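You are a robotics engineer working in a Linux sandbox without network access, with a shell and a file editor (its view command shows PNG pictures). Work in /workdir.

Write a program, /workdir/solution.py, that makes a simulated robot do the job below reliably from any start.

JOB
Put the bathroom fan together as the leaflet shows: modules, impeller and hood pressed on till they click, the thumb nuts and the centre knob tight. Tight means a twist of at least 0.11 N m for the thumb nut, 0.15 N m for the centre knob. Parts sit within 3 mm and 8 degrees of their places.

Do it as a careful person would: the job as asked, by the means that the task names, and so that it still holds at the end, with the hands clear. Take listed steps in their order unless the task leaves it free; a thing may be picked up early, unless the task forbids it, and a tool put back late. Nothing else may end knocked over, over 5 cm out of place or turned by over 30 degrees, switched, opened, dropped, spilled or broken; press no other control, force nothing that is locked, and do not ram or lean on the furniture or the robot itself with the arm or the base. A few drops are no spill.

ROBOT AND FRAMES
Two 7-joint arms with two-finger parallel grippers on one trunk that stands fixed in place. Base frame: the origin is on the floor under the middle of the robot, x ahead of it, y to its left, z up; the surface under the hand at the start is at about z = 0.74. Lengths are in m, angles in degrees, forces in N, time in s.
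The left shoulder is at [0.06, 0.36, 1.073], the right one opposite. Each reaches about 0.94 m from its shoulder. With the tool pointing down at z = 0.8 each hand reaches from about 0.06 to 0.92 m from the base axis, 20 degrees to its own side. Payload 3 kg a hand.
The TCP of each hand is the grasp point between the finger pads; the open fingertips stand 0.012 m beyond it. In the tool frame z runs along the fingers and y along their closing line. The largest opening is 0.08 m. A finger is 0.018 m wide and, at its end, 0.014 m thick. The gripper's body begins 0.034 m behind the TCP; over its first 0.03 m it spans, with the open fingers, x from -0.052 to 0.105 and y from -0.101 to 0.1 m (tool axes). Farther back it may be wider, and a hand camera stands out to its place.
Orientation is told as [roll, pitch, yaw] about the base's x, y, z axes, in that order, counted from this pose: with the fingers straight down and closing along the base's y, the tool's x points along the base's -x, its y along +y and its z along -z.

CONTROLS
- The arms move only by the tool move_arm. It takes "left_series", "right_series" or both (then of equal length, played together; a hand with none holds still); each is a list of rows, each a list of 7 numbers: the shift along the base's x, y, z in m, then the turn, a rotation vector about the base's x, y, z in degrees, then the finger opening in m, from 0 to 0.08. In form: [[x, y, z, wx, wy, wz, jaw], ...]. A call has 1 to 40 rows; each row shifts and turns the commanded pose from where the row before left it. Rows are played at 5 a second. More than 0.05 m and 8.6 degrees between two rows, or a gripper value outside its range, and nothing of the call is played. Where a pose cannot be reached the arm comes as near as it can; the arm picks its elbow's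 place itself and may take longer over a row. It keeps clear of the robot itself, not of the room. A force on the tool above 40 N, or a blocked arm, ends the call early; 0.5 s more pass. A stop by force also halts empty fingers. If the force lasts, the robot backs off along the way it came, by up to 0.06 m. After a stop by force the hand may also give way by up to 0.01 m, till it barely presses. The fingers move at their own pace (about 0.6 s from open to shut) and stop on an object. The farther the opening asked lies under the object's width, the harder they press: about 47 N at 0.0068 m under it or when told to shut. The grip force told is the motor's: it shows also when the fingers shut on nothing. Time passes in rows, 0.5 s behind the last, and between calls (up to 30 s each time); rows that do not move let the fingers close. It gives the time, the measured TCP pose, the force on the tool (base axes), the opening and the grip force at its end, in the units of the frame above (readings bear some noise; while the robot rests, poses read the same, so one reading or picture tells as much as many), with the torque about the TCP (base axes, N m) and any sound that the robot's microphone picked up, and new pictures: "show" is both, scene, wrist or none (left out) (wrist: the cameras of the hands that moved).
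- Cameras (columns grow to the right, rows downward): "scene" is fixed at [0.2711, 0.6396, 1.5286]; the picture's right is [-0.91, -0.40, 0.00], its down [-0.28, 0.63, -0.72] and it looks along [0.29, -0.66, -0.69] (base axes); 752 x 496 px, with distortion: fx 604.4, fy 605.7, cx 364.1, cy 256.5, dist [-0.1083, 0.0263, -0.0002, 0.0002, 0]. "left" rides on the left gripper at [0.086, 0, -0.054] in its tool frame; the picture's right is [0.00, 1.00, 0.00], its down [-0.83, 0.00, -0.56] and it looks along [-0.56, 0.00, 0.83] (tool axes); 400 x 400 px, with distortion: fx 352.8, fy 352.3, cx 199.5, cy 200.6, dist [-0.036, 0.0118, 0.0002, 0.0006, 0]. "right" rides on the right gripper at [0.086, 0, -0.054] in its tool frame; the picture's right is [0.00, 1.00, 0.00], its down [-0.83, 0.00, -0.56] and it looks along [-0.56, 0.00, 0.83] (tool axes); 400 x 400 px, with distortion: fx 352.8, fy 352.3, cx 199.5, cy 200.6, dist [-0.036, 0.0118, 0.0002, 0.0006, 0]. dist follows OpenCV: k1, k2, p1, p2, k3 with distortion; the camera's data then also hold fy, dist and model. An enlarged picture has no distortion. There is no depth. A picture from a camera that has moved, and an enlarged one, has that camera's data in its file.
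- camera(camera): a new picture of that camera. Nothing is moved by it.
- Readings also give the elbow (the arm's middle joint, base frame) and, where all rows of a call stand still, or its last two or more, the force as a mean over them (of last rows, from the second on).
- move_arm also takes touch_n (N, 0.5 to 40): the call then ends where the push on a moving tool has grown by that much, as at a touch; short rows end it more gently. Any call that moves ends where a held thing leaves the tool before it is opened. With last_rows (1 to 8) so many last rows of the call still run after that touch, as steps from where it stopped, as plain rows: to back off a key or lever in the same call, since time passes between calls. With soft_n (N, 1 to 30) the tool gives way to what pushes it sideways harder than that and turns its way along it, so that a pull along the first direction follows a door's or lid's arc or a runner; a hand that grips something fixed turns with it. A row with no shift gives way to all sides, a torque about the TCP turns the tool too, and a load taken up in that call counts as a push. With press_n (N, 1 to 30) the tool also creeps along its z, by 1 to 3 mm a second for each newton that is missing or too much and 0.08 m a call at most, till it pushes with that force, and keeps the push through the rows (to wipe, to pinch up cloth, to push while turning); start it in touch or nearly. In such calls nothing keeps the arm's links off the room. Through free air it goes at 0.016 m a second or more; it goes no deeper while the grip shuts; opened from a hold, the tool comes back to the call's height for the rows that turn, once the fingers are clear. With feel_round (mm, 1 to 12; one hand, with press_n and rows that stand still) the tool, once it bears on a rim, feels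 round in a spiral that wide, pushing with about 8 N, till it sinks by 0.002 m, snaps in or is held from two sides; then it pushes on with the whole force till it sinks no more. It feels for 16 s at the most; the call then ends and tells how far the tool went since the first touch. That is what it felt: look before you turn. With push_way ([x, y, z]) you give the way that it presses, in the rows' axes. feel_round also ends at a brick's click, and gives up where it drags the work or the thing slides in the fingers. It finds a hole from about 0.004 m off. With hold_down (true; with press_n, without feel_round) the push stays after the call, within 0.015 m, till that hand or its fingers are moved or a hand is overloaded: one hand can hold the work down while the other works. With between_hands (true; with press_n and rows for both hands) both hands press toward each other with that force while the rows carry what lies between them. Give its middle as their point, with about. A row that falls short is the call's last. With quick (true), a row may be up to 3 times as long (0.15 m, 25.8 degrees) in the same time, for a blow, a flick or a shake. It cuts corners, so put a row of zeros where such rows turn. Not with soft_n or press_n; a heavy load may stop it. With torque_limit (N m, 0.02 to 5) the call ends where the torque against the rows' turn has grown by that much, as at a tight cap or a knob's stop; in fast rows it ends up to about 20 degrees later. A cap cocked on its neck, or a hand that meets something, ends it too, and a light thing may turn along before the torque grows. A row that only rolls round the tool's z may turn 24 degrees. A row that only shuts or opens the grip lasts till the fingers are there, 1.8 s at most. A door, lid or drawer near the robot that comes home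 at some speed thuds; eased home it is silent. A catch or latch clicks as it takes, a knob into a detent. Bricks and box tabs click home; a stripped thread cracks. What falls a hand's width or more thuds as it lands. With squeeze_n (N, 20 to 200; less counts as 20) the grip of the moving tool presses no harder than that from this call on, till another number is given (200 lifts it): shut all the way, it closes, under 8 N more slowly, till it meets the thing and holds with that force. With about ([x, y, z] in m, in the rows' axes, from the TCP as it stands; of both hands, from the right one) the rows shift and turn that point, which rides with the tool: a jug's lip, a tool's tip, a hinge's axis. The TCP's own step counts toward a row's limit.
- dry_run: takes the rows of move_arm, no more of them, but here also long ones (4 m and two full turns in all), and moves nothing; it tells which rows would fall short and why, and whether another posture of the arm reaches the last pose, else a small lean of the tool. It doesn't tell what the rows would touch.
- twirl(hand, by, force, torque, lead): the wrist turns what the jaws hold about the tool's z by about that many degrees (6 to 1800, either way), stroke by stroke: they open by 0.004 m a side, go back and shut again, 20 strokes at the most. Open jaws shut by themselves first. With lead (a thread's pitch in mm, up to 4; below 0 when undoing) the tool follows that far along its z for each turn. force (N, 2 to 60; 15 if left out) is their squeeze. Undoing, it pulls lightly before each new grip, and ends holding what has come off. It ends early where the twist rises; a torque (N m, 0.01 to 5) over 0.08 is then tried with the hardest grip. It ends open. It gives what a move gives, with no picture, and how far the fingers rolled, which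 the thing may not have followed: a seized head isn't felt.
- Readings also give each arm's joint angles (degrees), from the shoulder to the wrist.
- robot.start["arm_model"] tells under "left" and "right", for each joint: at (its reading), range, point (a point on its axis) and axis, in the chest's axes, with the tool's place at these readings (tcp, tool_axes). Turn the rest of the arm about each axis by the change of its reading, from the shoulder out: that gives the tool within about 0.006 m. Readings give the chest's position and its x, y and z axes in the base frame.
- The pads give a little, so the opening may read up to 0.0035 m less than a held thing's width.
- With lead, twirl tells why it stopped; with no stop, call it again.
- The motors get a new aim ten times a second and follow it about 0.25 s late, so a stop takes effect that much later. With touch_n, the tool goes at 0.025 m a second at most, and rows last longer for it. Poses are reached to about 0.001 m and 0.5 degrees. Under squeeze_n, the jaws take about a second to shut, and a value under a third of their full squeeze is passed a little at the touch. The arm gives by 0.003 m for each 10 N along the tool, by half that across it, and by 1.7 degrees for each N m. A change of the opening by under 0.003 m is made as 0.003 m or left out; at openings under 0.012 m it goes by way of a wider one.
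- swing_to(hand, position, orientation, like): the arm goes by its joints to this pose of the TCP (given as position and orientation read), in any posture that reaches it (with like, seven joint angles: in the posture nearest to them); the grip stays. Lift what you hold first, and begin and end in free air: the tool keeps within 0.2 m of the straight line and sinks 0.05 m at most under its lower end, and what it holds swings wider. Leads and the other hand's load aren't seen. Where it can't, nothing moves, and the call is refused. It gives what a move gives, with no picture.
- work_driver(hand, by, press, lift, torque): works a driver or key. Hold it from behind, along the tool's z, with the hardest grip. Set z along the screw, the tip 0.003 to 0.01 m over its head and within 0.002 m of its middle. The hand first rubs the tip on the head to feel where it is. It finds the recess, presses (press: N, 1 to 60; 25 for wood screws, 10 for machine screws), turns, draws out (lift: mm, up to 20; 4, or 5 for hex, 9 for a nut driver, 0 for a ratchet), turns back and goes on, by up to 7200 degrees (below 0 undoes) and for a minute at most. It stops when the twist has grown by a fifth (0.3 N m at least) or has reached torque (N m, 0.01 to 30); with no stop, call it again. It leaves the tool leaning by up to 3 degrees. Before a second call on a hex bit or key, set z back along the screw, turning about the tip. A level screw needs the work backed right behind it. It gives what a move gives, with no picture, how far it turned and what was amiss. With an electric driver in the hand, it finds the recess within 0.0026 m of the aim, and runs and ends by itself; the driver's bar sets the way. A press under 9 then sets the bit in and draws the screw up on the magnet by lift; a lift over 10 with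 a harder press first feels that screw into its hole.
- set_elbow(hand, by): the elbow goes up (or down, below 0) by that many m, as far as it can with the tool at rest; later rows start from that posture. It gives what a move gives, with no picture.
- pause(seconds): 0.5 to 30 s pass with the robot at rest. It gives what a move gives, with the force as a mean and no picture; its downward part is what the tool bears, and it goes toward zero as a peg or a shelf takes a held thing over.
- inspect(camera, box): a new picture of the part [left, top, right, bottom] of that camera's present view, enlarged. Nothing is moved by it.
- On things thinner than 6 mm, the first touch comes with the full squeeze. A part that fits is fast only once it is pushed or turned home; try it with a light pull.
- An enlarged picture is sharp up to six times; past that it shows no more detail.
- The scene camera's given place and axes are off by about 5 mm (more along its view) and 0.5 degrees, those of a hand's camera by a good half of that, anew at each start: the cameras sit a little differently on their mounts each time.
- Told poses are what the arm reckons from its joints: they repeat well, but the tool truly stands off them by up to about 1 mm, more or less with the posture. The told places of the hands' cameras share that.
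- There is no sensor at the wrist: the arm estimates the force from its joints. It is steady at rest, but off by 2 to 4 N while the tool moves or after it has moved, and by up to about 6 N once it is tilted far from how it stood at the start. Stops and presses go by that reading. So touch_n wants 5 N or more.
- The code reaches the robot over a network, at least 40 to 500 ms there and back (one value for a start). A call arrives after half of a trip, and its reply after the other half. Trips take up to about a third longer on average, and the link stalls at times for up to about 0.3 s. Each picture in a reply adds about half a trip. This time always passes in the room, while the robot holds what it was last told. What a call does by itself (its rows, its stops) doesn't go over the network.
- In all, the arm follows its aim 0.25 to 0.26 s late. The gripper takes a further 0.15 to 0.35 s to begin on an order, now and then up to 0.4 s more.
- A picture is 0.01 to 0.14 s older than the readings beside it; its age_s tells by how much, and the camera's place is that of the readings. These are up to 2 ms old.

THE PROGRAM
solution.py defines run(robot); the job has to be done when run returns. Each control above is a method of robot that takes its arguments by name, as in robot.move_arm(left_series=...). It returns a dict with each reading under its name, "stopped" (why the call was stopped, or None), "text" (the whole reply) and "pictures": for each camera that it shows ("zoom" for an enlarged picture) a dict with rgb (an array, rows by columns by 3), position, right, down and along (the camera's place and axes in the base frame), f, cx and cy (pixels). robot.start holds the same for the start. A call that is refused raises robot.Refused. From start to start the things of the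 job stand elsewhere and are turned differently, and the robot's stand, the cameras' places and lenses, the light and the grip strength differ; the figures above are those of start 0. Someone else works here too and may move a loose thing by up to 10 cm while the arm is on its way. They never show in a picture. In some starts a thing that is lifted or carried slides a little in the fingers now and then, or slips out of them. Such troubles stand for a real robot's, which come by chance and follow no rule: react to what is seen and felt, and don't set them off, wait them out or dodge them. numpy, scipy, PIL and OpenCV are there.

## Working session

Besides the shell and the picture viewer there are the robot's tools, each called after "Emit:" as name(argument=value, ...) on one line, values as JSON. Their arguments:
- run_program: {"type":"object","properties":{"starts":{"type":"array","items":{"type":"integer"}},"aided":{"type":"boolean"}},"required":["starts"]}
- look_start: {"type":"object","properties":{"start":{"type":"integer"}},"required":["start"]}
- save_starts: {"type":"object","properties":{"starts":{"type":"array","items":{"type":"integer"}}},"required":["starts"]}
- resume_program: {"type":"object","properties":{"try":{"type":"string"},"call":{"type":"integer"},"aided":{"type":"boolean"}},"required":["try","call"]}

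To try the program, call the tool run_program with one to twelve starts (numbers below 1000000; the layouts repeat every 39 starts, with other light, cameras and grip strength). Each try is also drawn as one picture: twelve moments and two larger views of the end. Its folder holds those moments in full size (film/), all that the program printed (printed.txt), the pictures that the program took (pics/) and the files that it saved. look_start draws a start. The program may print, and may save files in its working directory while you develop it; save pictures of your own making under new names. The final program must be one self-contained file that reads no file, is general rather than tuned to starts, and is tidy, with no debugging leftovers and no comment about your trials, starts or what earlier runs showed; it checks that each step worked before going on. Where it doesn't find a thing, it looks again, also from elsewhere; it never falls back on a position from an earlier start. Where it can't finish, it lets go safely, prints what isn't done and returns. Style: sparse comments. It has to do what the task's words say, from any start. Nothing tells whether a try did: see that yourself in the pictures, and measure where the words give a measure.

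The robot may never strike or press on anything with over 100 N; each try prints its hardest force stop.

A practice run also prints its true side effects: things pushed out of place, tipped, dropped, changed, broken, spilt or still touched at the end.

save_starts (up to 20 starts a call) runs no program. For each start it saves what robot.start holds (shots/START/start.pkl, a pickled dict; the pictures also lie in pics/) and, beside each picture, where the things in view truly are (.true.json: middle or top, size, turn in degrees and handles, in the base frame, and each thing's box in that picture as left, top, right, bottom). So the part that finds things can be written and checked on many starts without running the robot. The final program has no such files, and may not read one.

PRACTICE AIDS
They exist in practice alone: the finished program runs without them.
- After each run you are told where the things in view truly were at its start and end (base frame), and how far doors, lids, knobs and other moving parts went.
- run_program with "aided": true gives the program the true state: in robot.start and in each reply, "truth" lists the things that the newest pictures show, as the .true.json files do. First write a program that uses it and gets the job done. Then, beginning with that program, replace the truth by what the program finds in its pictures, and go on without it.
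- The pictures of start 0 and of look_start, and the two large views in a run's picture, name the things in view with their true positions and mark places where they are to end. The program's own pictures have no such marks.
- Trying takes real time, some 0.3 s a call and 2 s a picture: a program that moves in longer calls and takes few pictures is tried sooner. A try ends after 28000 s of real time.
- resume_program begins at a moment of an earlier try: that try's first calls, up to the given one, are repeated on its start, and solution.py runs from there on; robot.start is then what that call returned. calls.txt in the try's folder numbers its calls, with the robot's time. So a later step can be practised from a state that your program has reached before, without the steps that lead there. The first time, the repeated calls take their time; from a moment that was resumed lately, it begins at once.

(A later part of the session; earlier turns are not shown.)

Emit:
run_program(starts=[1036,1016,1019,1022,1025,1028,1031,1034,1037,1040,1042,1043], aided=true)

```text
start 1036: the program ran to its end; ended at 1794 s after 677 calls; force stops 0; side effects: none; picture: runs/057_start1036/film.png
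truly, at the start (base frame, m): fan back plate middle [0.702, -0.106, 0.758], turned -88.0 degrees; rubber bush middle [0.603, 0.02, 0.745], turned -55.0 degrees; rubber bush middle [0.568, -0.084, 0.745], turned -112.0 degrees; rubber bush middle [0.682, 0.22, 0.745], turned 117.0 degrees; fan motor middle [0.778, 0.074, 0.769], turned 97.0 degrees; capacitor middle [0.548, -0.167, 0.757], turned 33.0 degrees; filter mat middle [0.75, -0.501, 0.748], turned 2.0 degrees; front disc middle [0.563, -0.295, 0.748], turned -88.0 degrees; thumb nut middle [0.554, 0.129, 0.746], turned 162.0 degrees; thumb nut middle [0.733, 0.168, 0.746], turned 75.0 degrees; thumb nut middle [0.558, 0.074, 0.746], turned -117.0 degrees; impeller middle [0.508, 0.353, 0.753], turned -19.0 degrees; timer module middle [0.755, 0.265, 0.751], turned -132.0 degrees; humidity module middle [0.663, 0.082, 0.751], turned 9.0 degrees; fan hood middle [0.748, -0.315, 0.801], turned -87.0 degrees; centre knob middle [0.596, -0.428, 0.749], turned -142.0 degrees
truly, at the end (base frame, m): fan back plate middle [0.635, -0.068, 0.758], turned -91.0 degrees; rubber bush middle [0.689, -0.069, 0.755], turned 124.0 degrees; fan motor middle [0.628, -0.057, 0.777], turned 29.0 degrees; front disc middle [0.635, -0.068, 0.848], turned -76.0 degrees; thumb nut middle [0.69, -0.069, 0.769], turned 179.0 degrees; thumb nut middle [0.607, -0.115, 0.769], turned 42.0 degrees; thumb nut middle [0.608, -0.02, 0.769], turned -148.0 degrees; impeller middle [0.635, -0.069, 0.801], turned -51.0 degrees; timer module middle [0.693, -0.016, 0.763], turned -91.0 degrees; humidity module middle [0.691, -0.122, 0.763], turned -90.0 degrees; fan hood middle [0.635, -0.068, 0.805], turned -91.0 degrees; centre knob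 middle [0.635, -0.068, 0.865], turned -122.0 degrees
the fan is together

start 1016: the program ran to its end; ended at 1677 s after 639 calls; force stops 0; side effects: none; picture: runs/057_start1016/film.png
truly, at the start (base frame, m): fan back plate middle [0.71, -0.1, 0.758], turned -90.0 degrees; rubber bush middle [0.566, 0.199, 0.745], turned -84.0 degrees; rubber bush middle [0.555, -0.066, 0.745], turned 156.0 degrees; rubber bush middle [0.634, 0.243, 0.745], turned -20.0 degrees; fan motor middle [0.75, 0.087, 0.769], turned 119.0 degrees; capacitor middle [0.592, 0.053, 0.757], turned -88.0 degrees; filter mat middle [0.773, -0.566, 0.748], turned -109.0 degrees; front disc middle [0.605, -0.319, 0.748], turned 177.0 degrees; thumb nut middle [0.899, 0.12, 0.746], turned -19.0 degrees; thumb nut middle [0.572, -0.004, 0.746], turned -6.0 degrees; thumb nut middle [0.619, 0.196, 0.746], turned 154.0 degrees; impeller middle [0.757, 0.295, 0.753], turned 36.0 degrees; timer module middle [0.669, 0.402, 0.751], turned -161.0 degrees; humidity module middle [0.603, 0.346, 0.751], turned 75.0 degrees; fan hood middle [0.821, -0.336, 0.801], turned -107.0 degrees; centre knob middle [0.554, -0.485, 0.749], turned -35.0 degrees
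truly, at the end (base frame, m): fan back plate middle [0.691, 0.055, 0.758], turned -93.0 degrees; rubber bush middle [0.746, 0.053, 0.755], turned -12.0 degrees; fan motor middle [0.683, 0.044, 0.777], turned 148.0 degrees; capacitor middle [0.63, 0.058, 0.761], turned -90.0 degrees; filter mat middle [0.691, 0.056, 0.83], turned -66.0 degrees; front disc middle [0.691, 0.055, 0.848], turned -155.0 degrees; thumb nut middle [0.661, 0.009, 0.769], turned 75.0 degrees; thumb nut middle [0.665, 0.104, 0.769], turned -46.0 degrees; thumb nut middle [0.746, 0.053, 0.769], turned 154.0 degrees; impeller middle [0.691, 0.056, 0.801], turned 18.0 degrees; fan hood middle [0.691, 0.055, 0.805], turned -92.0 degrees; centre knob middle [0.691, 0.055, 0.865], turned -31.0 degrees
the left hand was stopped: stopped in row 5 (left hand): the held thing left the tool; the commanded pose is now the measured one
the right hand was stopped: stopped in row 20 (right hand): the held thing left the tool; the commanded pose is now the measured one
the fan is together

start 1019: the program ran to its end; ended at 2337 s after 876 calls; force stops 0; side effects: none; picture: runs/057_start1019/film.png
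truly, at the start (base frame, m): fan back plate middle [0.56, -0.05, 0.758], turned -90.0 degrees; rubber bush middle [0.381, -0.112, 0.745], turned -74.0 degrees; rubber bush middle [0.521, 0.088, 0.745], turned 162.0 degrees; rubber bush middle [0.426, 0.202, 0.745], turned -124.0 degrees; fan motor middle [0.571, 0.175, 0.769], turned 0.0 degrees; capacitor middle [0.378, 0.342, 0.757], turned -104.0 degrees; filter mat middle [0.587, -0.564, 0.748], turned 75.0 degrees; front disc middle [0.421, -0.252, 0.748], turned -172.0 degrees; thumb nut middle [0.365, -0.013, 0.746], turned 43.0 degrees; thumb nut middle [0.475, 0.216, 0.746], turned -112.0 degrees; thumb nut middle [0.634, 0.37, 0.746], turned -122.0 degrees; impeller middle [0.548, 0.361, 0.753], turned -91.0 degrees; timer module middle [0.437, 0.137, 0.751], turned 107.0 degrees; humidity module middle [0.646, 0.27, 0.751], turned 11.0 degrees; fan hood middle [0.623, -0.287, 0.801], turned -80.0 degrees; centre knob middle [0.476, -0.457, 0.749], turned 53.0 degrees
truly, at the end (base frame, m): fan back plate middle [0.545, -0.039, 0.758], turned -95.0 degrees; rubber bush middle [0.6, -0.043, 0.755], turned -173.0 degrees; fan motor middle [0.539, -0.027, 0.777], turned 25.0 degrees; front disc middle [0.545, -0.039, 0.848], turned -163.0 degrees; thumb nut middle [0.514, -0.084, 0.769], turned -138.0 degrees; timer module middle [0.606, 0.009, 0.763], turned 85.0 degrees; humidity module middle [0.597, -0.096, 0.764], turned -94.0 degrees; fan hood middle [0.545, -0.039, 0.805], turned -95.0 degrees; centre knob middle [0.545, -0.039, 0.865], turned 81.0 degrees
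the fan is together

start 1022: the program ran to its end; ended at 1685 s after 623 calls; force stops 1, the hardest at 40 N; side effects: none; picture: runs/057_start1022/film.png
truly, at the start (base frame, m): fan back plate middle [0.671, -0.103, 0.758], turned 0.0 degrees; rubber bush middle [0.603, 0.353, 0.745], turned -43.0 degrees; rubber bush middle [0.526, 0.339, 0.745], turned -34.0 degrees; rubber bush middle [0.922, 0.278, 0.745], turned 142.0 degrees; fan motor middle [0.695, 0.103, 0.769], turned 30.0 degrees; capacitor middle [0.509, 0.21, 0.757], turned 10.0 degrees; filter mat middle [0.846, -0.538, 0.748], turned 83.0 degrees; front disc middle [0.544, -0.31, 0.748], turned -83.0 degrees; thumb nut middle [0.501, 0.006, 0.746], turned 24.0 degrees; thumb nut middle [0.627, 0.273, 0.746], turned 52.0 degrees; thumb nut middle [0.662, 0.221, 0.746], turned -158.0 degrees; impeller middle [0.729, 0.382, 0.753], turned -93.0 degrees; timer module middle [0.562, 0.155, 0.751], turned 78.0 degrees; humidity module middle [0.618, 0.438, 0.751], turned -63.0 degrees; fan hood middle [0.739, -0.345, 0.801], turned -85.0 degrees; centre knob middle [0.658, -0.548, 0.749], turned 114.0 degrees
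truly, at the end (base frame, m): fan back plate middle [0.662, -0.095, 0.758], turned -5.0 degrees; rubber bush middle [0.708, -0.126, 0.755], turned 145.0 degrees; fan motor middle [0.663, -0.082, 0.777], turned -5.0 degrees; capacitor middle [0.657, -0.155, 0.761], turned 22.0 degrees; filter mat middle [0.662, -0.095, 0.83], turned 153.0 degrees; front disc middle [0.662, -0.095, 0.848], turned -73.0 degrees; thumb nut middle [0.667, -0.04, 0.769], turned 16.0 degrees; thumb nut middle [0.707, -0.126, 0.769], turned 54.0 degrees; thumb nut middle [0.612, -0.118, 0.769], turned 128.0 degrees; impeller middle [0.662, -0.096, 0.801], turned -127.0 degrees; timer module middle [0.614, -0.034, 0.763], turned 175.0 degrees; fan hood middle [0.662, -0.095, 0.805], turned -95.0 degrees; centre knob middle [0.662, -0.095, 0.865], turned 148.0 degrees
the fan is together

start 1025: the program ran to its end; ended at 1687 s after 631 calls; force stops 1, the hardest at 40 N; side effects: none; picture: runs/057_start1025/film.png
truly, at the start (base frame, m): fan back plate middle [0.67, -0.15, 0.758], turned 93.0 degrees; rubber bush middle [0.614, 0.128, 0.745], turned -36.0 degrees; rubber bush middle [0.662, 0.201, 0.745], turned -58.0 degrees; rubber bush middle [0.689, 0.123, 0.745], turned 73.0 degrees; fan motor middle [0.901, 0.077, 0.769], turned 173.0 degrees; capacitor middle [0.686, -0.006, 0.757], turned 12.0 degrees; filter mat middle [0.88, -0.593, 0.748], turned -10.0 degrees; front disc middle [0.646, -0.396, 0.748], turned -180.0 degrees; thumb nut middle [0.804, -0.163, 0.746], turned 0.0 degrees; thumb nut middle [0.681, 0.35, 0.746], turned 148.0 degrees; thumb nut middle [0.809, -0.119, 0.746], turned -145.0 degrees; impeller middle [0.853,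 0.206, 0.753], turned 101.0 degrees; timer module middle [0.681, 0.269, 0.751], turned -2.0 degrees; humidity module middle [0.701, 0.056, 0.751], turned -69.0 degrees; fan hood middle [0.828, -0.403, 0.801], turned -93.0 degrees; centre knob middle [0.659, -0.571, 0.749], turned 112.0 degrees
truly, at the end (base frame, m): fan back plate middle [0.621, -0.134, 0.758], turned 86.0 degrees; rubber bush middle [0.565, -0.13, 0.755], turned -81.0 degrees; rubber bush middle [0.651, -0.088, 0.755], turned -77.0 degrees; rubber bush middle [0.644, -0.183, 0.755], turned 83.0 degrees; fan motor middle [0.628, -0.122, 0.777], turned -34.0 degrees; capacitor middle [0.682, -0.138, 0.761], turned -22.0 degrees; front disc middle [0.621, -0.134, 0.848], turned -168.0 degrees; thumb nut middle [0.566, -0.131, 0.769], turned -44.0 degrees; thumb nut middle [0.651, -0.088, 0.769], turned 94.0 degrees; thumb nut middle [0.645, -0.183, 0.769], turned -109.0 degrees; impeller middle [0.62, -0.134, 0.801], turned 22.0 degrees; timer module middle [0.56, -0.183, 0.763], turned -93.0 degrees; humidity module middle [0.567, -0.078, 0.763], turned -93.0 degrees; fan hood middle [0.621, -0.134, 0.805], turned -94.0 degrees; centre knob middle [0.621, -0.134, 0.865], turned 126.0 degrees
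the fan is together

start 1028: the program ran to its end; ended at 1478 s after 569 calls; force stops 0; side effects: none; picture: runs/057_start1028/film.png
truly, at the start (base frame, m): fan back plate middle [0.734, 0.019, 0.758], turned 152.0 degrees; rubber bush middle [0.5, 0.162, 0.745], turned 67.0 degrees; rubber bush middle [0.463, -0.039, 0.745], turned 70.0 degrees; rubber bush middle [0.658, 0.377, 0.745], turned -137.0 degrees; fan motor middle [0.71, 0.257, 0.769], turned -100.0 degrees; capacitor middle [0.581, 0.084, 0.757], turned -30.0 degrees; filter mat middle [0.739, -0.465, 0.748], turned -167.0 degrees; front disc middle [0.499, -0.186, 0.748], turned -19.0 degrees; thumb nut middle [0.528, 0.035, 0.746], turned 110.0 degrees; thumb nut middle [0.819, 0.321, 0.746], turned 119.0 degrees; impeller middle [0.762, 0.436, 0.753], turned 114.0 degrees; timer module middle [0.542, 0.355, 0.751], turned 160.0 degrees; humidity module middle [0.493, 0.213, 0.751], turned -35.0 degrees; fan hood middle [0.757, -0.241, 0.801], turned -104.0 degrees; centre knob middle [0.574, -0.452, 0.749], turned -108.0 degrees
truly, at the end (base frame, m): fan back plate middle [0.675, 0.066, 0.758], turned 148.0 degrees; rubber bush middle [0.729, 0.064, 0.755], turned 64.0 degrees; rubber bush middle [0.65, 0.115, 0.755], turned -149.0 degrees; fan motor middle [0.688, 0.065, 0.777], turned -92.0 degrees; capacitor middle [0.707, 0.118, 0.761], turned -27.0 degrees; front disc middle [0.675, 0.066, 0.848], turned -7.0 degrees; thumb nut middle [0.649, 0.115, 0.769], turned 86.0 degrees; impeller middle [0.674, 0.066, 0.801], turned 82.0 degrees; timer module middle [0.689, -0.01, 0.763], turned 148.0 degrees; humidity module middle [0.599, 0.046, 0.763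], turned 148.0 degrees; fan hood middle [0.675, 0.066, 0.805], turned -123.0 degrees; centre knob middle [0.675, 0.066, 0.865], turned -87.0 degrees
the fan is together

start 1031: the program ran to its end; ended at 1881 s after 765 calls; force stops 0; side effects: none; picture: runs/057_start1031/film.png
truly, at the start (base frame, m): fan back plate middle [0.714, -0.104, 0.758], turned 88.0 degrees; rubber bush middle [0.632, 0.233, 0.745], turned -31.0 degrees; rubber bush middle [0.505, 0.069, 0.745], turned 33.0 degrees; rubber bush middle [0.475, 0.157, 0.745], turned -97.0 degrees; fan motor middle [0.7, 0.106, 0.769], turned 108.0 degrees; capacitor middle [0.554, -0.001, 0.757], turned 135.0 degrees; filter mat middle [0.787, -0.571, 0.748], turned -94.0 degrees; front disc middle [0.472, -0.287, 0.748], turned 24.0 degrees; thumb nut middle [0.526, -0.155, 0.746], turned 114.0 degrees; thumb nut middle [0.516, 0.33, 0.746], turned 76.0 degrees; thumb nut middle [0.499, 0.253, 0.746], turned -155.0 degrees; impeller middle [0.792, 0.28, 0.753], turned 63.0 degrees; timer module middle [0.558, 0.226, 0.751], turned -106.0 degrees; humidity module middle [0.452, 0.25, 0.751], turned -88.0 degrees; fan hood middle [0.689, -0.348, 0.801], turned -83.0 degrees; centre knob middle [0.542, -0.466, 0.749], turned -85.0 degrees
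truly, at the end (base frame, m): fan back plate middle [0.686, -0.073, 0.758], turned 88.0 degrees; rubber bush middle [0.63, -0.071, 0.755], turned -27.0 degrees; fan motor middle [0.672, -0.072, 0.777], turned 88.0 degrees; capacitor middle [0.747, -0.076, 0.761], turned 103.0 degrees; filter mat middle [0.686, -0.074, 0.83], turned -70.0 degrees; front disc middle [0.685, -0.074, 0.848], turned 37.0 degrees; thumb nut middle [0.631, -0.071, 0.769], turned 60.0 degrees; impeller middle [0.686, -0.072, 0.801], turned 46.0 degrees; timer module middle [0.627, -0.124, 0.763], turned 87.0 degrees; fan hood middle [0.686, -0.073, 0.805], turned -92.0 degrees; centre knob middle [0.686, -0.073, 0.865], turned -71.0 degrees
the left hand was stopped: stopped in row 15 (left hand): the held thing left the tool; the commanded pose is now the measured one
the left hand was stopped: out of reach
the left hand was stopped: out of reach
the fan is together

start 1034: the program ran to its end; ended at 1715 s after 650 calls; force stops 0; side effects: none; picture: runs/057_start1034/film.png
truly, at the start (base frame, m): fan back plate middle [0.653, -0.027, 0.758], turned -93.0 degrees; rubber bush middle [0.524, 0.065, 0.745], turned -67.0 degrees; rubber bush middle [0.805, 0.169, 0.745], turned -57.0 degrees; rubber bush middle [0.477, 0.314, 0.745], turned -22.0 degrees; fan motor middle [0.652, 0.212, 0.769], turned -102.0 degrees; capacitor middle [0.562, 0.36, 0.757], turned -133.0 degrees; filter mat middle [0.781, -0.49, 0.748], turned -20.0 degrees; front disc middle [0.47, -0.237, 0.748], turned 61.0 degrees; thumb nut middle [0.463, 0.384, 0.746], turned 3.0 degrees; thumb nut middle [0.433, 0.344, 0.746], turned -17.0 degrees; thumb nut middle [0.625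, 0.322, 0.746], turned -49.0 degrees; impeller middle [0.478, 0.215, 0.753], turned -140.0 degrees; timer module middle [0.649, 0.106, 0.751], turned 11.0 degrees; humidity module middle [0.477, -0.004, 0.751], turned 115.0 degrees; fan hood middle [0.7, -0.259, 0.801], turned -172.0 degrees; centre knob middle [0.621, -0.46, 0.749], turned -101.0 degrees
truly, at the end (base frame, m): fan back plate middle [0.613, -0.019, 0.758], turned -97.0 degrees; rubber bush middle [0.667, -0.026, 0.755], turned -29.0 degrees; rubber bush middle [0.58, -0.063, 0.755], turned -121.0 degrees; fan motor middle [0.626, -0.021, 0.777], turned -97.0 degrees; capacitor middle [0.552, -0.012, 0.761], turned -139.0 degrees; front disc middle [0.613, -0.019, 0.848], turned 69.0 degrees; thumb nut middle [0.667, -0.026, 0.769], turned -69.0 degrees; impeller middle [0.613, -0.019, 0.801], turned -148.0 degrees; timer module middle [0.675, 0.027, 0.763], turned -97.0 degrees; fan hood middle [0.613, -0.019, 0.805], turned 173.0 degrees; centre knob middle [0.613, -0.019, 0.865], turned -70.0 degrees
the fan is together

start 1037: the program ran to its end; ended at 2652 s after 1826 calls; force stops 0; side effects: none; picture: runs/057_start1037/film.png
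truly, at the start (base frame, m): fan back plate middle [0.55, 0.013, 0.758], turned -91.0 degrees; rubber bush middle [0.594, 0.189, 0.745], turned 48.0 degrees; rubber bush middle [0.677, 0.038, 0.745], turned 179.0 degrees; rubber bush middle [0.666, 0.178, 0.745], turned 143.0 degrees; fan motor middle [0.452, 0.48, 0.769], turned 38.0 degrees; capacitor middle [0.717, 0.098, 0.757], turned -114.0 degrees; filter mat middle [0.68, -0.421, 0.748], turned 69.0 degrees; front disc middle [0.428, -0.205, 0.748], turned -144.0 degrees; thumb nut middle [0.457, 0.327, 0.746], turned 76.0 degrees; thumb nut middle [0.424, 0.224, 0.746], turned -8.0 degrees; thumb nut middle [0.514, 0.32, 0.746], turned 170.0 degrees; impeller middle [0.629, 0.362, 0.753], turned -60.0 degrees; timer module middle [0.406, 0.146, 0.751], turned -84.0 degrees; humidity module middle [0.536, 0.194, 0.751], turned 4.0 degrees; fan hood middle [0.66, -0.212, 0.801], turned -92.0 degrees; centre knob middle [0.434, -0.34, 0.749], turned 50.0 degrees
truly, at the end (base frame, m): fan back plate middle [0.606, 0.229, 0.775], turned -89.0 degrees; rubber bush middle [0.629, 0.304, 0.761], turned 68.0 degrees; rubber bush middle [0.579, 0.277, 0.776], turned 173.0 degrees; rubber bush middle [0.66, 0.23, 0.761], turned 95.0 degrees; fan motor middle [0.452, 0.48, 0.769], turned 38.0 degrees; capacitor middle [0.717, 0.098, 0.757], turned -114.0 degrees; filter mat middle [0.68, -0.421, 0.748], turned 69.0 degrees; front disc middle [0.428, -0.205, 0.748], turned -144.0 degrees; thumb nut middle [0.457, 0.327, 0.746], turned 76.0 degrees; thumb nut middle [0.424, 0.224, 0.746], turned -8.0 degrees; thumb nut middle [0.514, 0.32, 0.746], turned 170.0 degrees; impeller middle [0.63, 0.367, 0.753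], turned -63.0 degrees; timer module middle [0.406, 0.146, 0.751], turned -84.0 degrees; humidity module middle [0.555, 0.242, 0.754], turned 2.0 degrees; fan hood middle [0.66, -0.212, 0.801], turned -92.0 degrees; centre knob middle [0.434, -0.34, 0.749], turned 50.0 degrees
the left hand was stopped: stopped in row 8 (left hand): the held thing left the tool; the commanded pose is now the measured one
the fingers did not close on the rubber bush
the fingers did not close on the rubber bush
cannot find the rubber bush
the left hand was stopped: out of reach
giving up
not done: rubber bush, motor, thumb nut, thumb nut, thumb nut, humidity module, timer module, capacitor, impeller, hood, filter mat, front disc, centre knob

start 1040: the program ran to its end; ended at 1749 s after 646 calls; force stops 0; side effects: none; picture: runs/057_start1040/film.png
truly, at the start (base frame, m): fan back plate middle [0.63, -0.105, 0.758], turned -91.0 degrees; rubber bush middle [0.713, 0.36, 0.745], turned -126.0 degrees; rubber bush middle [0.554, 0.026, 0.745], turned -63.0 degrees; rubber bush middle [0.45, -0.024, 0.745], turned -171.0 degrees; fan motor middle [0.832, 0.288, 0.769], turned -137.0 degrees; capacitor middle [0.492, 0.01, 0.757], turned 32.0 degrees; filter mat middle [0.734, -0.582, 0.748], turned 64.0 degrees; front disc middle [0.547, -0.318, 0.748], turned -88.0 degrees; thumb nut middle [0.493, -0.18, 0.746], turned -25.0 degrees; thumb nut middle [0.489, -0.12, 0.746], turned 67.0 degrees; thumb nut middle [0.673, 0.257, 0.746], turned 88.0 degrees; impeller middle [0.575, 0.181, 0.753], turned 119.0 degrees; timer module middle [0.478, 0.286, 0.751], turned -98.0 degrees; humidity module middle [0.729, 0.098, 0.751], turned -98.0 degrees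; fan hood middle [0.729, -0.33, 0.801], turned -92.0 degrees; centre knob middle [0.499, -0.475, 0.749], turned 25.0 degrees
truly, at the end (base frame, m): fan back plate middle [0.592, -0.09, 0.758], turned -93.0 degrees; rubber bush middle [0.646, -0.092, 0.755], turned -127.0 degrees; fan motor middle [0.584, -0.101, 0.777], turned 147.0 degrees; filter mat middle [0.592, -0.09, 0.83], turned 107.0 degrees; front disc middle [0.592, -0.089, 0.848], turned -76.0 degrees; thumb nut middle [0.562, -0.136, 0.769], turned 66.0 degrees; impeller middle [0.591, -0.089, 0.801], turned 115.0 degrees; humidity module middle [0.646, -0.145, 0.764], turned 88.0 degrees; fan hood middle [0.592, -0.09, 0.805], turned -93.0 degrees; centre knob middle [0.592, -0.09, 0.865], turned 58.0 degrees
the left hand was stopped: out of reach
the fan is together

start 1042: the program ran to its end; ended at 1741 s after 658 calls; force stops 0; side effects: none; picture: runs/057_start1042/film.png
truly, at the start (base frame, m): fan back plate middle [0.681, -0.164, 0.758], turned 177.0 degrees; rubber bush middle [0.459, -0.178, 0.745], turned 131.0 degrees; rubber bush middle [0.523, -0.091, 0.745], turned 134.0 degrees; rubber bush middle [0.388, 0.006, 0.745], turned -79.0 degrees; fan motor middle [0.594, 0.038, 0.769], turned 112.0 degrees; capacitor middle [0.7, 0.118, 0.757], turned -111.0 degrees; filter mat middle [0.798, -0.586, 0.748], turned -65.0 degrees; front disc middle [0.438, -0.369, 0.748], turned -85.0 degrees; thumb nut middle [0.732, -0.024, 0.746], turned -162.0 degrees; thumb nut middle [0.51, 0.175, 0.746], turned 1.0 degrees; impeller middle [0.697, 0.239, 0.753], turned 161.0 degrees; timer module middle [0.457, 0.169, 0.751], turned -109.0 degrees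; humidity module middle [0.519, 0.226, 0.751], turned 154.0 degrees; fan hood middle [0.677, -0.398, 0.801], turned -87.0 degrees; centre knob middle [0.534, -0.514, 0.749], turned 130.0 degrees
truly, at the end (base frame, m): fan back plate middle [0.568, -0.128, 0.758], turned 175.0 degrees; rubber bush middle [0.563, -0.183, 0.755], turned 96.0 degrees; fan motor middle [0.557, -0.12, 0.777], turned 55.0 degrees; capacitor middle [0.574, -0.067, 0.761], turned -117.0 degrees; front disc middle [0.568, -0.128, 0.848], turned -76.0 degrees; thumb nut middle [0.618, -0.105, 0.769], turned 178.0 degrees; thumb nut middle [0.523, -0.096, 0.769], turned 47.0 degrees; impeller middle [0.568, -0.128, 0.801], turned 142.0 degrees; timer module middle [0.616, -0.189, 0.764], turned 175.0 degrees; humidity module middle [0.51, -0.18, 0.763], turned 174.0 degrees; fan hood middle [0.568, -0.128, 0.805], turned -95.0 degrees; centre knob middle [0.568, -0.128, 0.865], turned 159.0 degrees
the fan is together

start 1043: the program ran to its end; ended at 2353 s after 855 calls; force stops 0; side effects: none; picture: runs/057_start1043/film.png
truly, at the start (base frame, m): fan back plate middle [0.564, 0.018, 0.758], turned -180.0 degrees; rubber bush middle [0.667, 0.232, 0.745], turned -106.0 degrees; rubber bush middle [0.642, 0.15, 0.745], turned -139.0 degrees; rubber bush middle [0.582, 0.293, 0.745], turned -19.0 degrees; fan motor middle [0.798, 0.086, 0.769], turned -17.0 degrees; capacitor middle [0.706, 0.18, 0.757], turned 67.0 degrees; filter mat middle [0.666, -0.446, 0.748], turned 4.0 degrees; front disc middle [0.577, -0.222, 0.748], turned -94.0 degrees; thumb nut middle [0.54, 0.333, 0.746], turned -88.0 degrees; thumb nut middle [0.686, 0.337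, 0.746], turned -34.0 degrees; thumb nut middle [0.545, 0.436, 0.746], turned -10.0 degrees; impeller middle [0.901, 0.33, 0.753], turned 10.0 degrees; timer module middle [0.484, 0.35, 0.751], turned -74.0 degrees; humidity module middle [0.474, 0.156, 0.751], turned -163.0 degrees; fan hood middle [0.778, -0.117, 0.801], turned -93.0 degrees; centre knob middle [0.767, -0.331, 0.749], turned -179.0 degrees
truly, at the end (base frame, m): fan back plate middle [0.529, 0.026, 0.758], turned 175.0 degrees; rubber bush middle [0.483, 0.057, 0.755], turned -13.0 degrees; rubber bush middle [0.523, -0.029, 0.755], turned -158.0 degrees; rubber bush middle [0.578, 0.049, 0.755], turned -11.0 degrees; fan motor middle [0.541, 0.032, 0.777], turned -65.0 degrees; capacitor middle [0.534, 0.087, 0.761], turned 62.0 degrees; filter mat middle [0.529, 0.026, 0.83], turned 56.0 degrees; front disc middle [0.529, 0.026, 0.848], turned -70.0 degrees; thumb nut middle [0.484, 0.057, 0.769], turned -58.0 degrees; impeller middle [0.528, 0.026, 0.801], turned -56.0 degrees; fan hood middle [0.529, 0.026, 0.805], turned -95.0 degrees; centre knob middle [0.529, 0.026, 0.865], turned -160.0 degrees
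cannot find the leaflet
the rubber bush does not go on
the left hand was stopped: stopped in row 10 (left hand): the held thing left the tool; the commanded pose is now the measured one
the left hand was stopped: stopped in row 15 (left hand): the held thing left the tool; the commanded pose is now the measured one
the fan is together
```

```bash
cd /workdir; d=runs/057_start1037; awk '/========/{p=1} p' $d/log.txt | grep -v "tumble 1" | cut -c1-175 | sed -n 18,100p
```

```text
 139.8 #104    locate True J[ 25  33   6 111  -7  37 -10]
 139.8 #105   sits rubber bush 0.98/52 [596.2  43.5  10.1] y15 l0 err[0.2 0.5 0.1] tilt0
 139.8 #105   sits True
 139.8 #105  install ======== rubber bush
 139.8 #105   take_hold rubber bush l[678.3  37.4  13.5] y-70 t0 cost 0
 143.1 #107    see rubber bush 0.95/56 [676.7  38.3   0. ] y0 l0 err[-0.3  0.3  0. ] tilt0
 147.9 #109   take_hold True hold [-0.4 -0.  13.1] gap 12.2 J[ 20  52   9  88 -12  40 -36]
 147.9 #109   insert l[514.2  91.8  23.1] y-71 t0
 150.9 #111     see back plate 0.97/198 [541.1  44.1   0. ] y-91 l0 err[0.1 1.1 0.5] tilt0
 150.9 #111    locate True J[ 17  24  12 131 -12  26 -32]
 150.9 #112    see_load rubber bush 0.88/34 [514.9  92.4  56.9] y-0 l2 err[-0.   0.2 -0.1] tilt2
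 150.9 #112    see_load True ERR bush prior[-0.6 -0.7  0. ] raw[-0.6 -0.7 -6. ] used[-0.2 -0.4  0.3] hold [-0.8  0.3 12.9] gap 12.2
 154.8 #114    feel True off[ 0.5 -0.3] z 49.2 part 36.3 F[-0.1  1.   1. ] gap 12.2
 156.4 #116     see back plate 0.98/197 [541.1  43.8   0. ] y-91 l0 err[0.1 0.8 0.5] tilt0
 156.4 #116    locate True J[ 17  24  12 131 -12  26 -32]
 156.4 #117    see_load rubber bush 0.88/34 [514.2  92.4  57.3] y-0 l2 err[0.2 0.2 0.3] tilt2
 156.4 #117    see_load True ERR bush prior[-0.3 -0.2  0.6] raw[-0.4 -0.2 -5.4] used[-0.3 -0.1  0.7] hold [-0.9  0.3 12.8] gap 12.2
 162.7 #119    feel True off[-0.1  0.5] z 23.2 part 10.4 F[2.  0.9 0.6] gap 14.4
 165.1 #122    press z 23.1 part 10.3 F[-0.4  0.2  9.9] gap 14.4 False
 168.0 #126     see back plate 0.94/261 [541.   44.3   0.1] y-91 l0 err[0.  0.3 0.6] tilt0
 168.0 #126    locate True J[ 16  22  14 132 -11  27 -32]
 168.0 #127   sits rubber bush 0.96/53 [514.3  92.9  10. ] y-1 l0 err[ 0.3  0.9 -0. ] tilt0
 168.0 #127   sits True
 168.0 #127  install ======== rubber bush
 168.0 #127   take_hold rubber bush l[595.  189.4  13.5] y-50 t0 cost 1
 170.9 #129    see rubber bush 1.00/56 [594.1 189.9   0. ] y0 l0 err[0.1 0.9 0. ] tilt0
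 175.6 #131   take_hold True hold [-0. -0. 14.] gap 12.9 J[ 11  35   6 122  -9  23 -26]
 175.6 #131   insert l[513.1  -3.1  24. ] y-80 t0
 177.8 #132      > ['stopped in row 8 (left hand): the held thing left the tool; the commanded pose is now the measured one']
 177.8 #132    !! insert the left hand was stopped: stopped in row 8 (left hand): the held thing left the tool; the commanded pose is now the measured one
 177.8 #132   !! install the left hand was stopped: stopped in row 8 (left hand): the held thing left the tool; the commanded pose is now the measured one
 177.8 #132  recover RECOVER
 180.0 #134   seek rubber bush
 182.5 #135    rummage rubber bush
 204.5 #160      tumble 3 rubber bush [596.   97.   20.4] 0.42/110 [593.3  93.7  15.4] y86 l83 err[ 34.3 -19.6   7.1] tilt0 3s
 204.5 #160     examine None
 219.8 #166      tumble 3 rubber bush [564.5 113.1   8.8] 0.96/158 [564.6 113.7   3.9] y27 l1 err[ 0.6  0.6 -0.1] tilt0 3s
 219.8 #166     examine [564.6 113.7   3.9] y-55 l1
 219.8 #166  install ======== rubber bush
 219.8 #166   ferry rubber bush [564.6 113.7   3.9] y-55 l1
 219.8 #166    take_hold rubber bush r[565.9 110.1  26.6] y110 t40 cost 130
 234.7 #169     see rubber bush 1.00/56 [563.6 114.9   3.9] y-55 l1 err[-0.5  1.9 -0.1] tilt0
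 239.5 #171       > ['stopped in row 1 (right hand): the held thing left the tool; the commanded pose is now the measured one']
 239.5 #171     !! take_hold the fingers did not close on the rubber bush
 239.5 #171    !! ferry the fingers did not close on the rubber bush
 239.5 #171   !! install the fingers did not close on the rubber bush
 239.5 #171  recover RECOVER
 242.3 #174    see back plate 1.00/234 [539.4  49.6  -0. ] y-90 l0 err[0.4 2.6 0.5] tilt0
 242.3 #174   locate True J[ 42  59  15  66 -46  86 -41]
 242.3 #174  install ======== rubber bush
 242.3 #174   ferry rubber bush [560.8 120.6   3.9] y-54 l1
 242.3 #174    take_hold rubber bush l[563.  114.4  27.1] y-70 t20 cost 550
 254.3 #177     see rubber bush 0.81/32 [562.9 121.8   3.9] y-54 l1 err[-0.2  0.8 -0.1] tilt0
 259.0 #179     !! take_hold the fingers did not close on the rubber bush
 259.0 #179    !! ferry the fingers did not close on the rubber bush
 259.0 #179   !! install the fingers did not close on the rubber bush
 259.0 #179  recover RECOVER
 261.2 #182    see back plate 0.24/229 [535.   55.4  -0. ] y-83 l0 err[-4.  -5.6  0.5] tilt0
 264.5 #184    see back plate 1.00/331 [539.5  61.4   0. ] y-88 l0 err[0.5 0.4 0.5] tilt0
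 264.5 #184   locate False J[ 11  -6  12 135   2  51 -53]
 264.5 #184  install ======== rubber bush
 264.5 #184   ferry rubber bush [561.1 134.2   3.9] y-53 l1
 264.5 #184    take_hold rubber bush l[561.1 134.2  17.4] y0 t0 cost 8
 269.9 #186     see rubber bush 1.00/56 [561.4 137.    3.9] y-53 l1 err[ 1.3  1.  -0.1] tilt0
 278.6 #188    take_hold True hold [-0.4  0.1 13.8] gap 15.5 J[ 20  33   4 125  -5  22  27]
 278.6 #188    put_down l[649.9 230.2  13.8] y-52 t1
 282.2 #190     see_load rubber bush 0.50/46 [651.5 227.9  16.8] y-105 l0 err[ 1.5 -0.1 -1.2] tilt7
 282.2 #190     see_load True ERR bush prior[-1.   1.1 -0.1] raw[-1.3  1.1 -6.3] used[-1.5  1.3  0.2] hold [-0.6 -0.1 13.7] gap 15.5
 283.6 #191     feel True off[0.  0.4] z 30.8 part 17.1 F[0.4 1.7 1.9] gap 15.5
 286.8 #195    see rubber bush 0.27/56 [650.8 220.    0. ] y-105 l0 err[  4.8  -6.  -18. ] tilt13
 286.8 #195    seek rubber bush
 289.6 #196     rummage rubber bush
 313.2 #222       tumble 3 rubber bush [721.4 109.6   8.6] 0.28/97 [724.9 107.3  10.2] y-44 l25 err[115.4 -49.1  -7.2] tilt13 2s
 313.2 #222      examine None
 328.5 #228       tumble 3 rubber bush [519.6 320.2  14.9] 0.21/168 [525.3 335.1  20.6] y-50 l90 err[-72.5  84.9 -19.5] tilt13 2s
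 328.5 #228      examine None
 343.8 #234       tumble 3 rubber bush [606.9 317.2   3.5] 0.14/114 [607.5 318.5   0.7] y39 l90 err[ 16.6  67.7 -39.3] tilt13 2s
 343.8 #234      examine None
 350.4 #235     rummage rubber bush
 372.5 #259       tumble 3 rubber bush [658.5 194.5   2.6] 0.36/168 [656.  195.3  10.3] y37 l71 err[ 13.  -34.3 -11.1] tilt13 2s
 372.5 #259      examine None
 387.7 #265       tumble 3 rubber bush [546.1  99.   13.1] 0.34/168 [559.3  94.6  12.7] y-41 l65 err[-51.6 -63.9  -7.2] tilt13 2s
 387.7 #265      examine None
```

```bash
cd /workdir; ls; wc -l dev/src/*; ls -d runs/* tries/* 2>/dev/null | tail -20
```

```text
__pycache__
data_e1
data_e2
dev
mont.py
pics
runs
shots
solution.py
start0
tmp
truth.pkl
  141 dev/src/10_geom.py
  237 dev/src/20_models.py
  279 dev/src/30_vision.py
  175 dev/src/40_arm.py
  169 dev/src/50_plan.py
  373 dev/src/60_bench.py
  375 dev/src/70_job.py
 1749 total
runs/054_start1027
runs/054_start1030
runs/054_start1033
runs/054_start1036
runs/054_start1039
runs/054_start1047
runs/055_start1026
runs/056_start1026
runs/057_start1016
runs/057_start1019
runs/057_start1022
runs/057_start1025
runs/057_start1028
runs/057_start1031
runs/057_start1034
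runs/057_start1036
runs/057_start1037
runs/057_start1040
runs/057_start1042
runs/057_start1043
```

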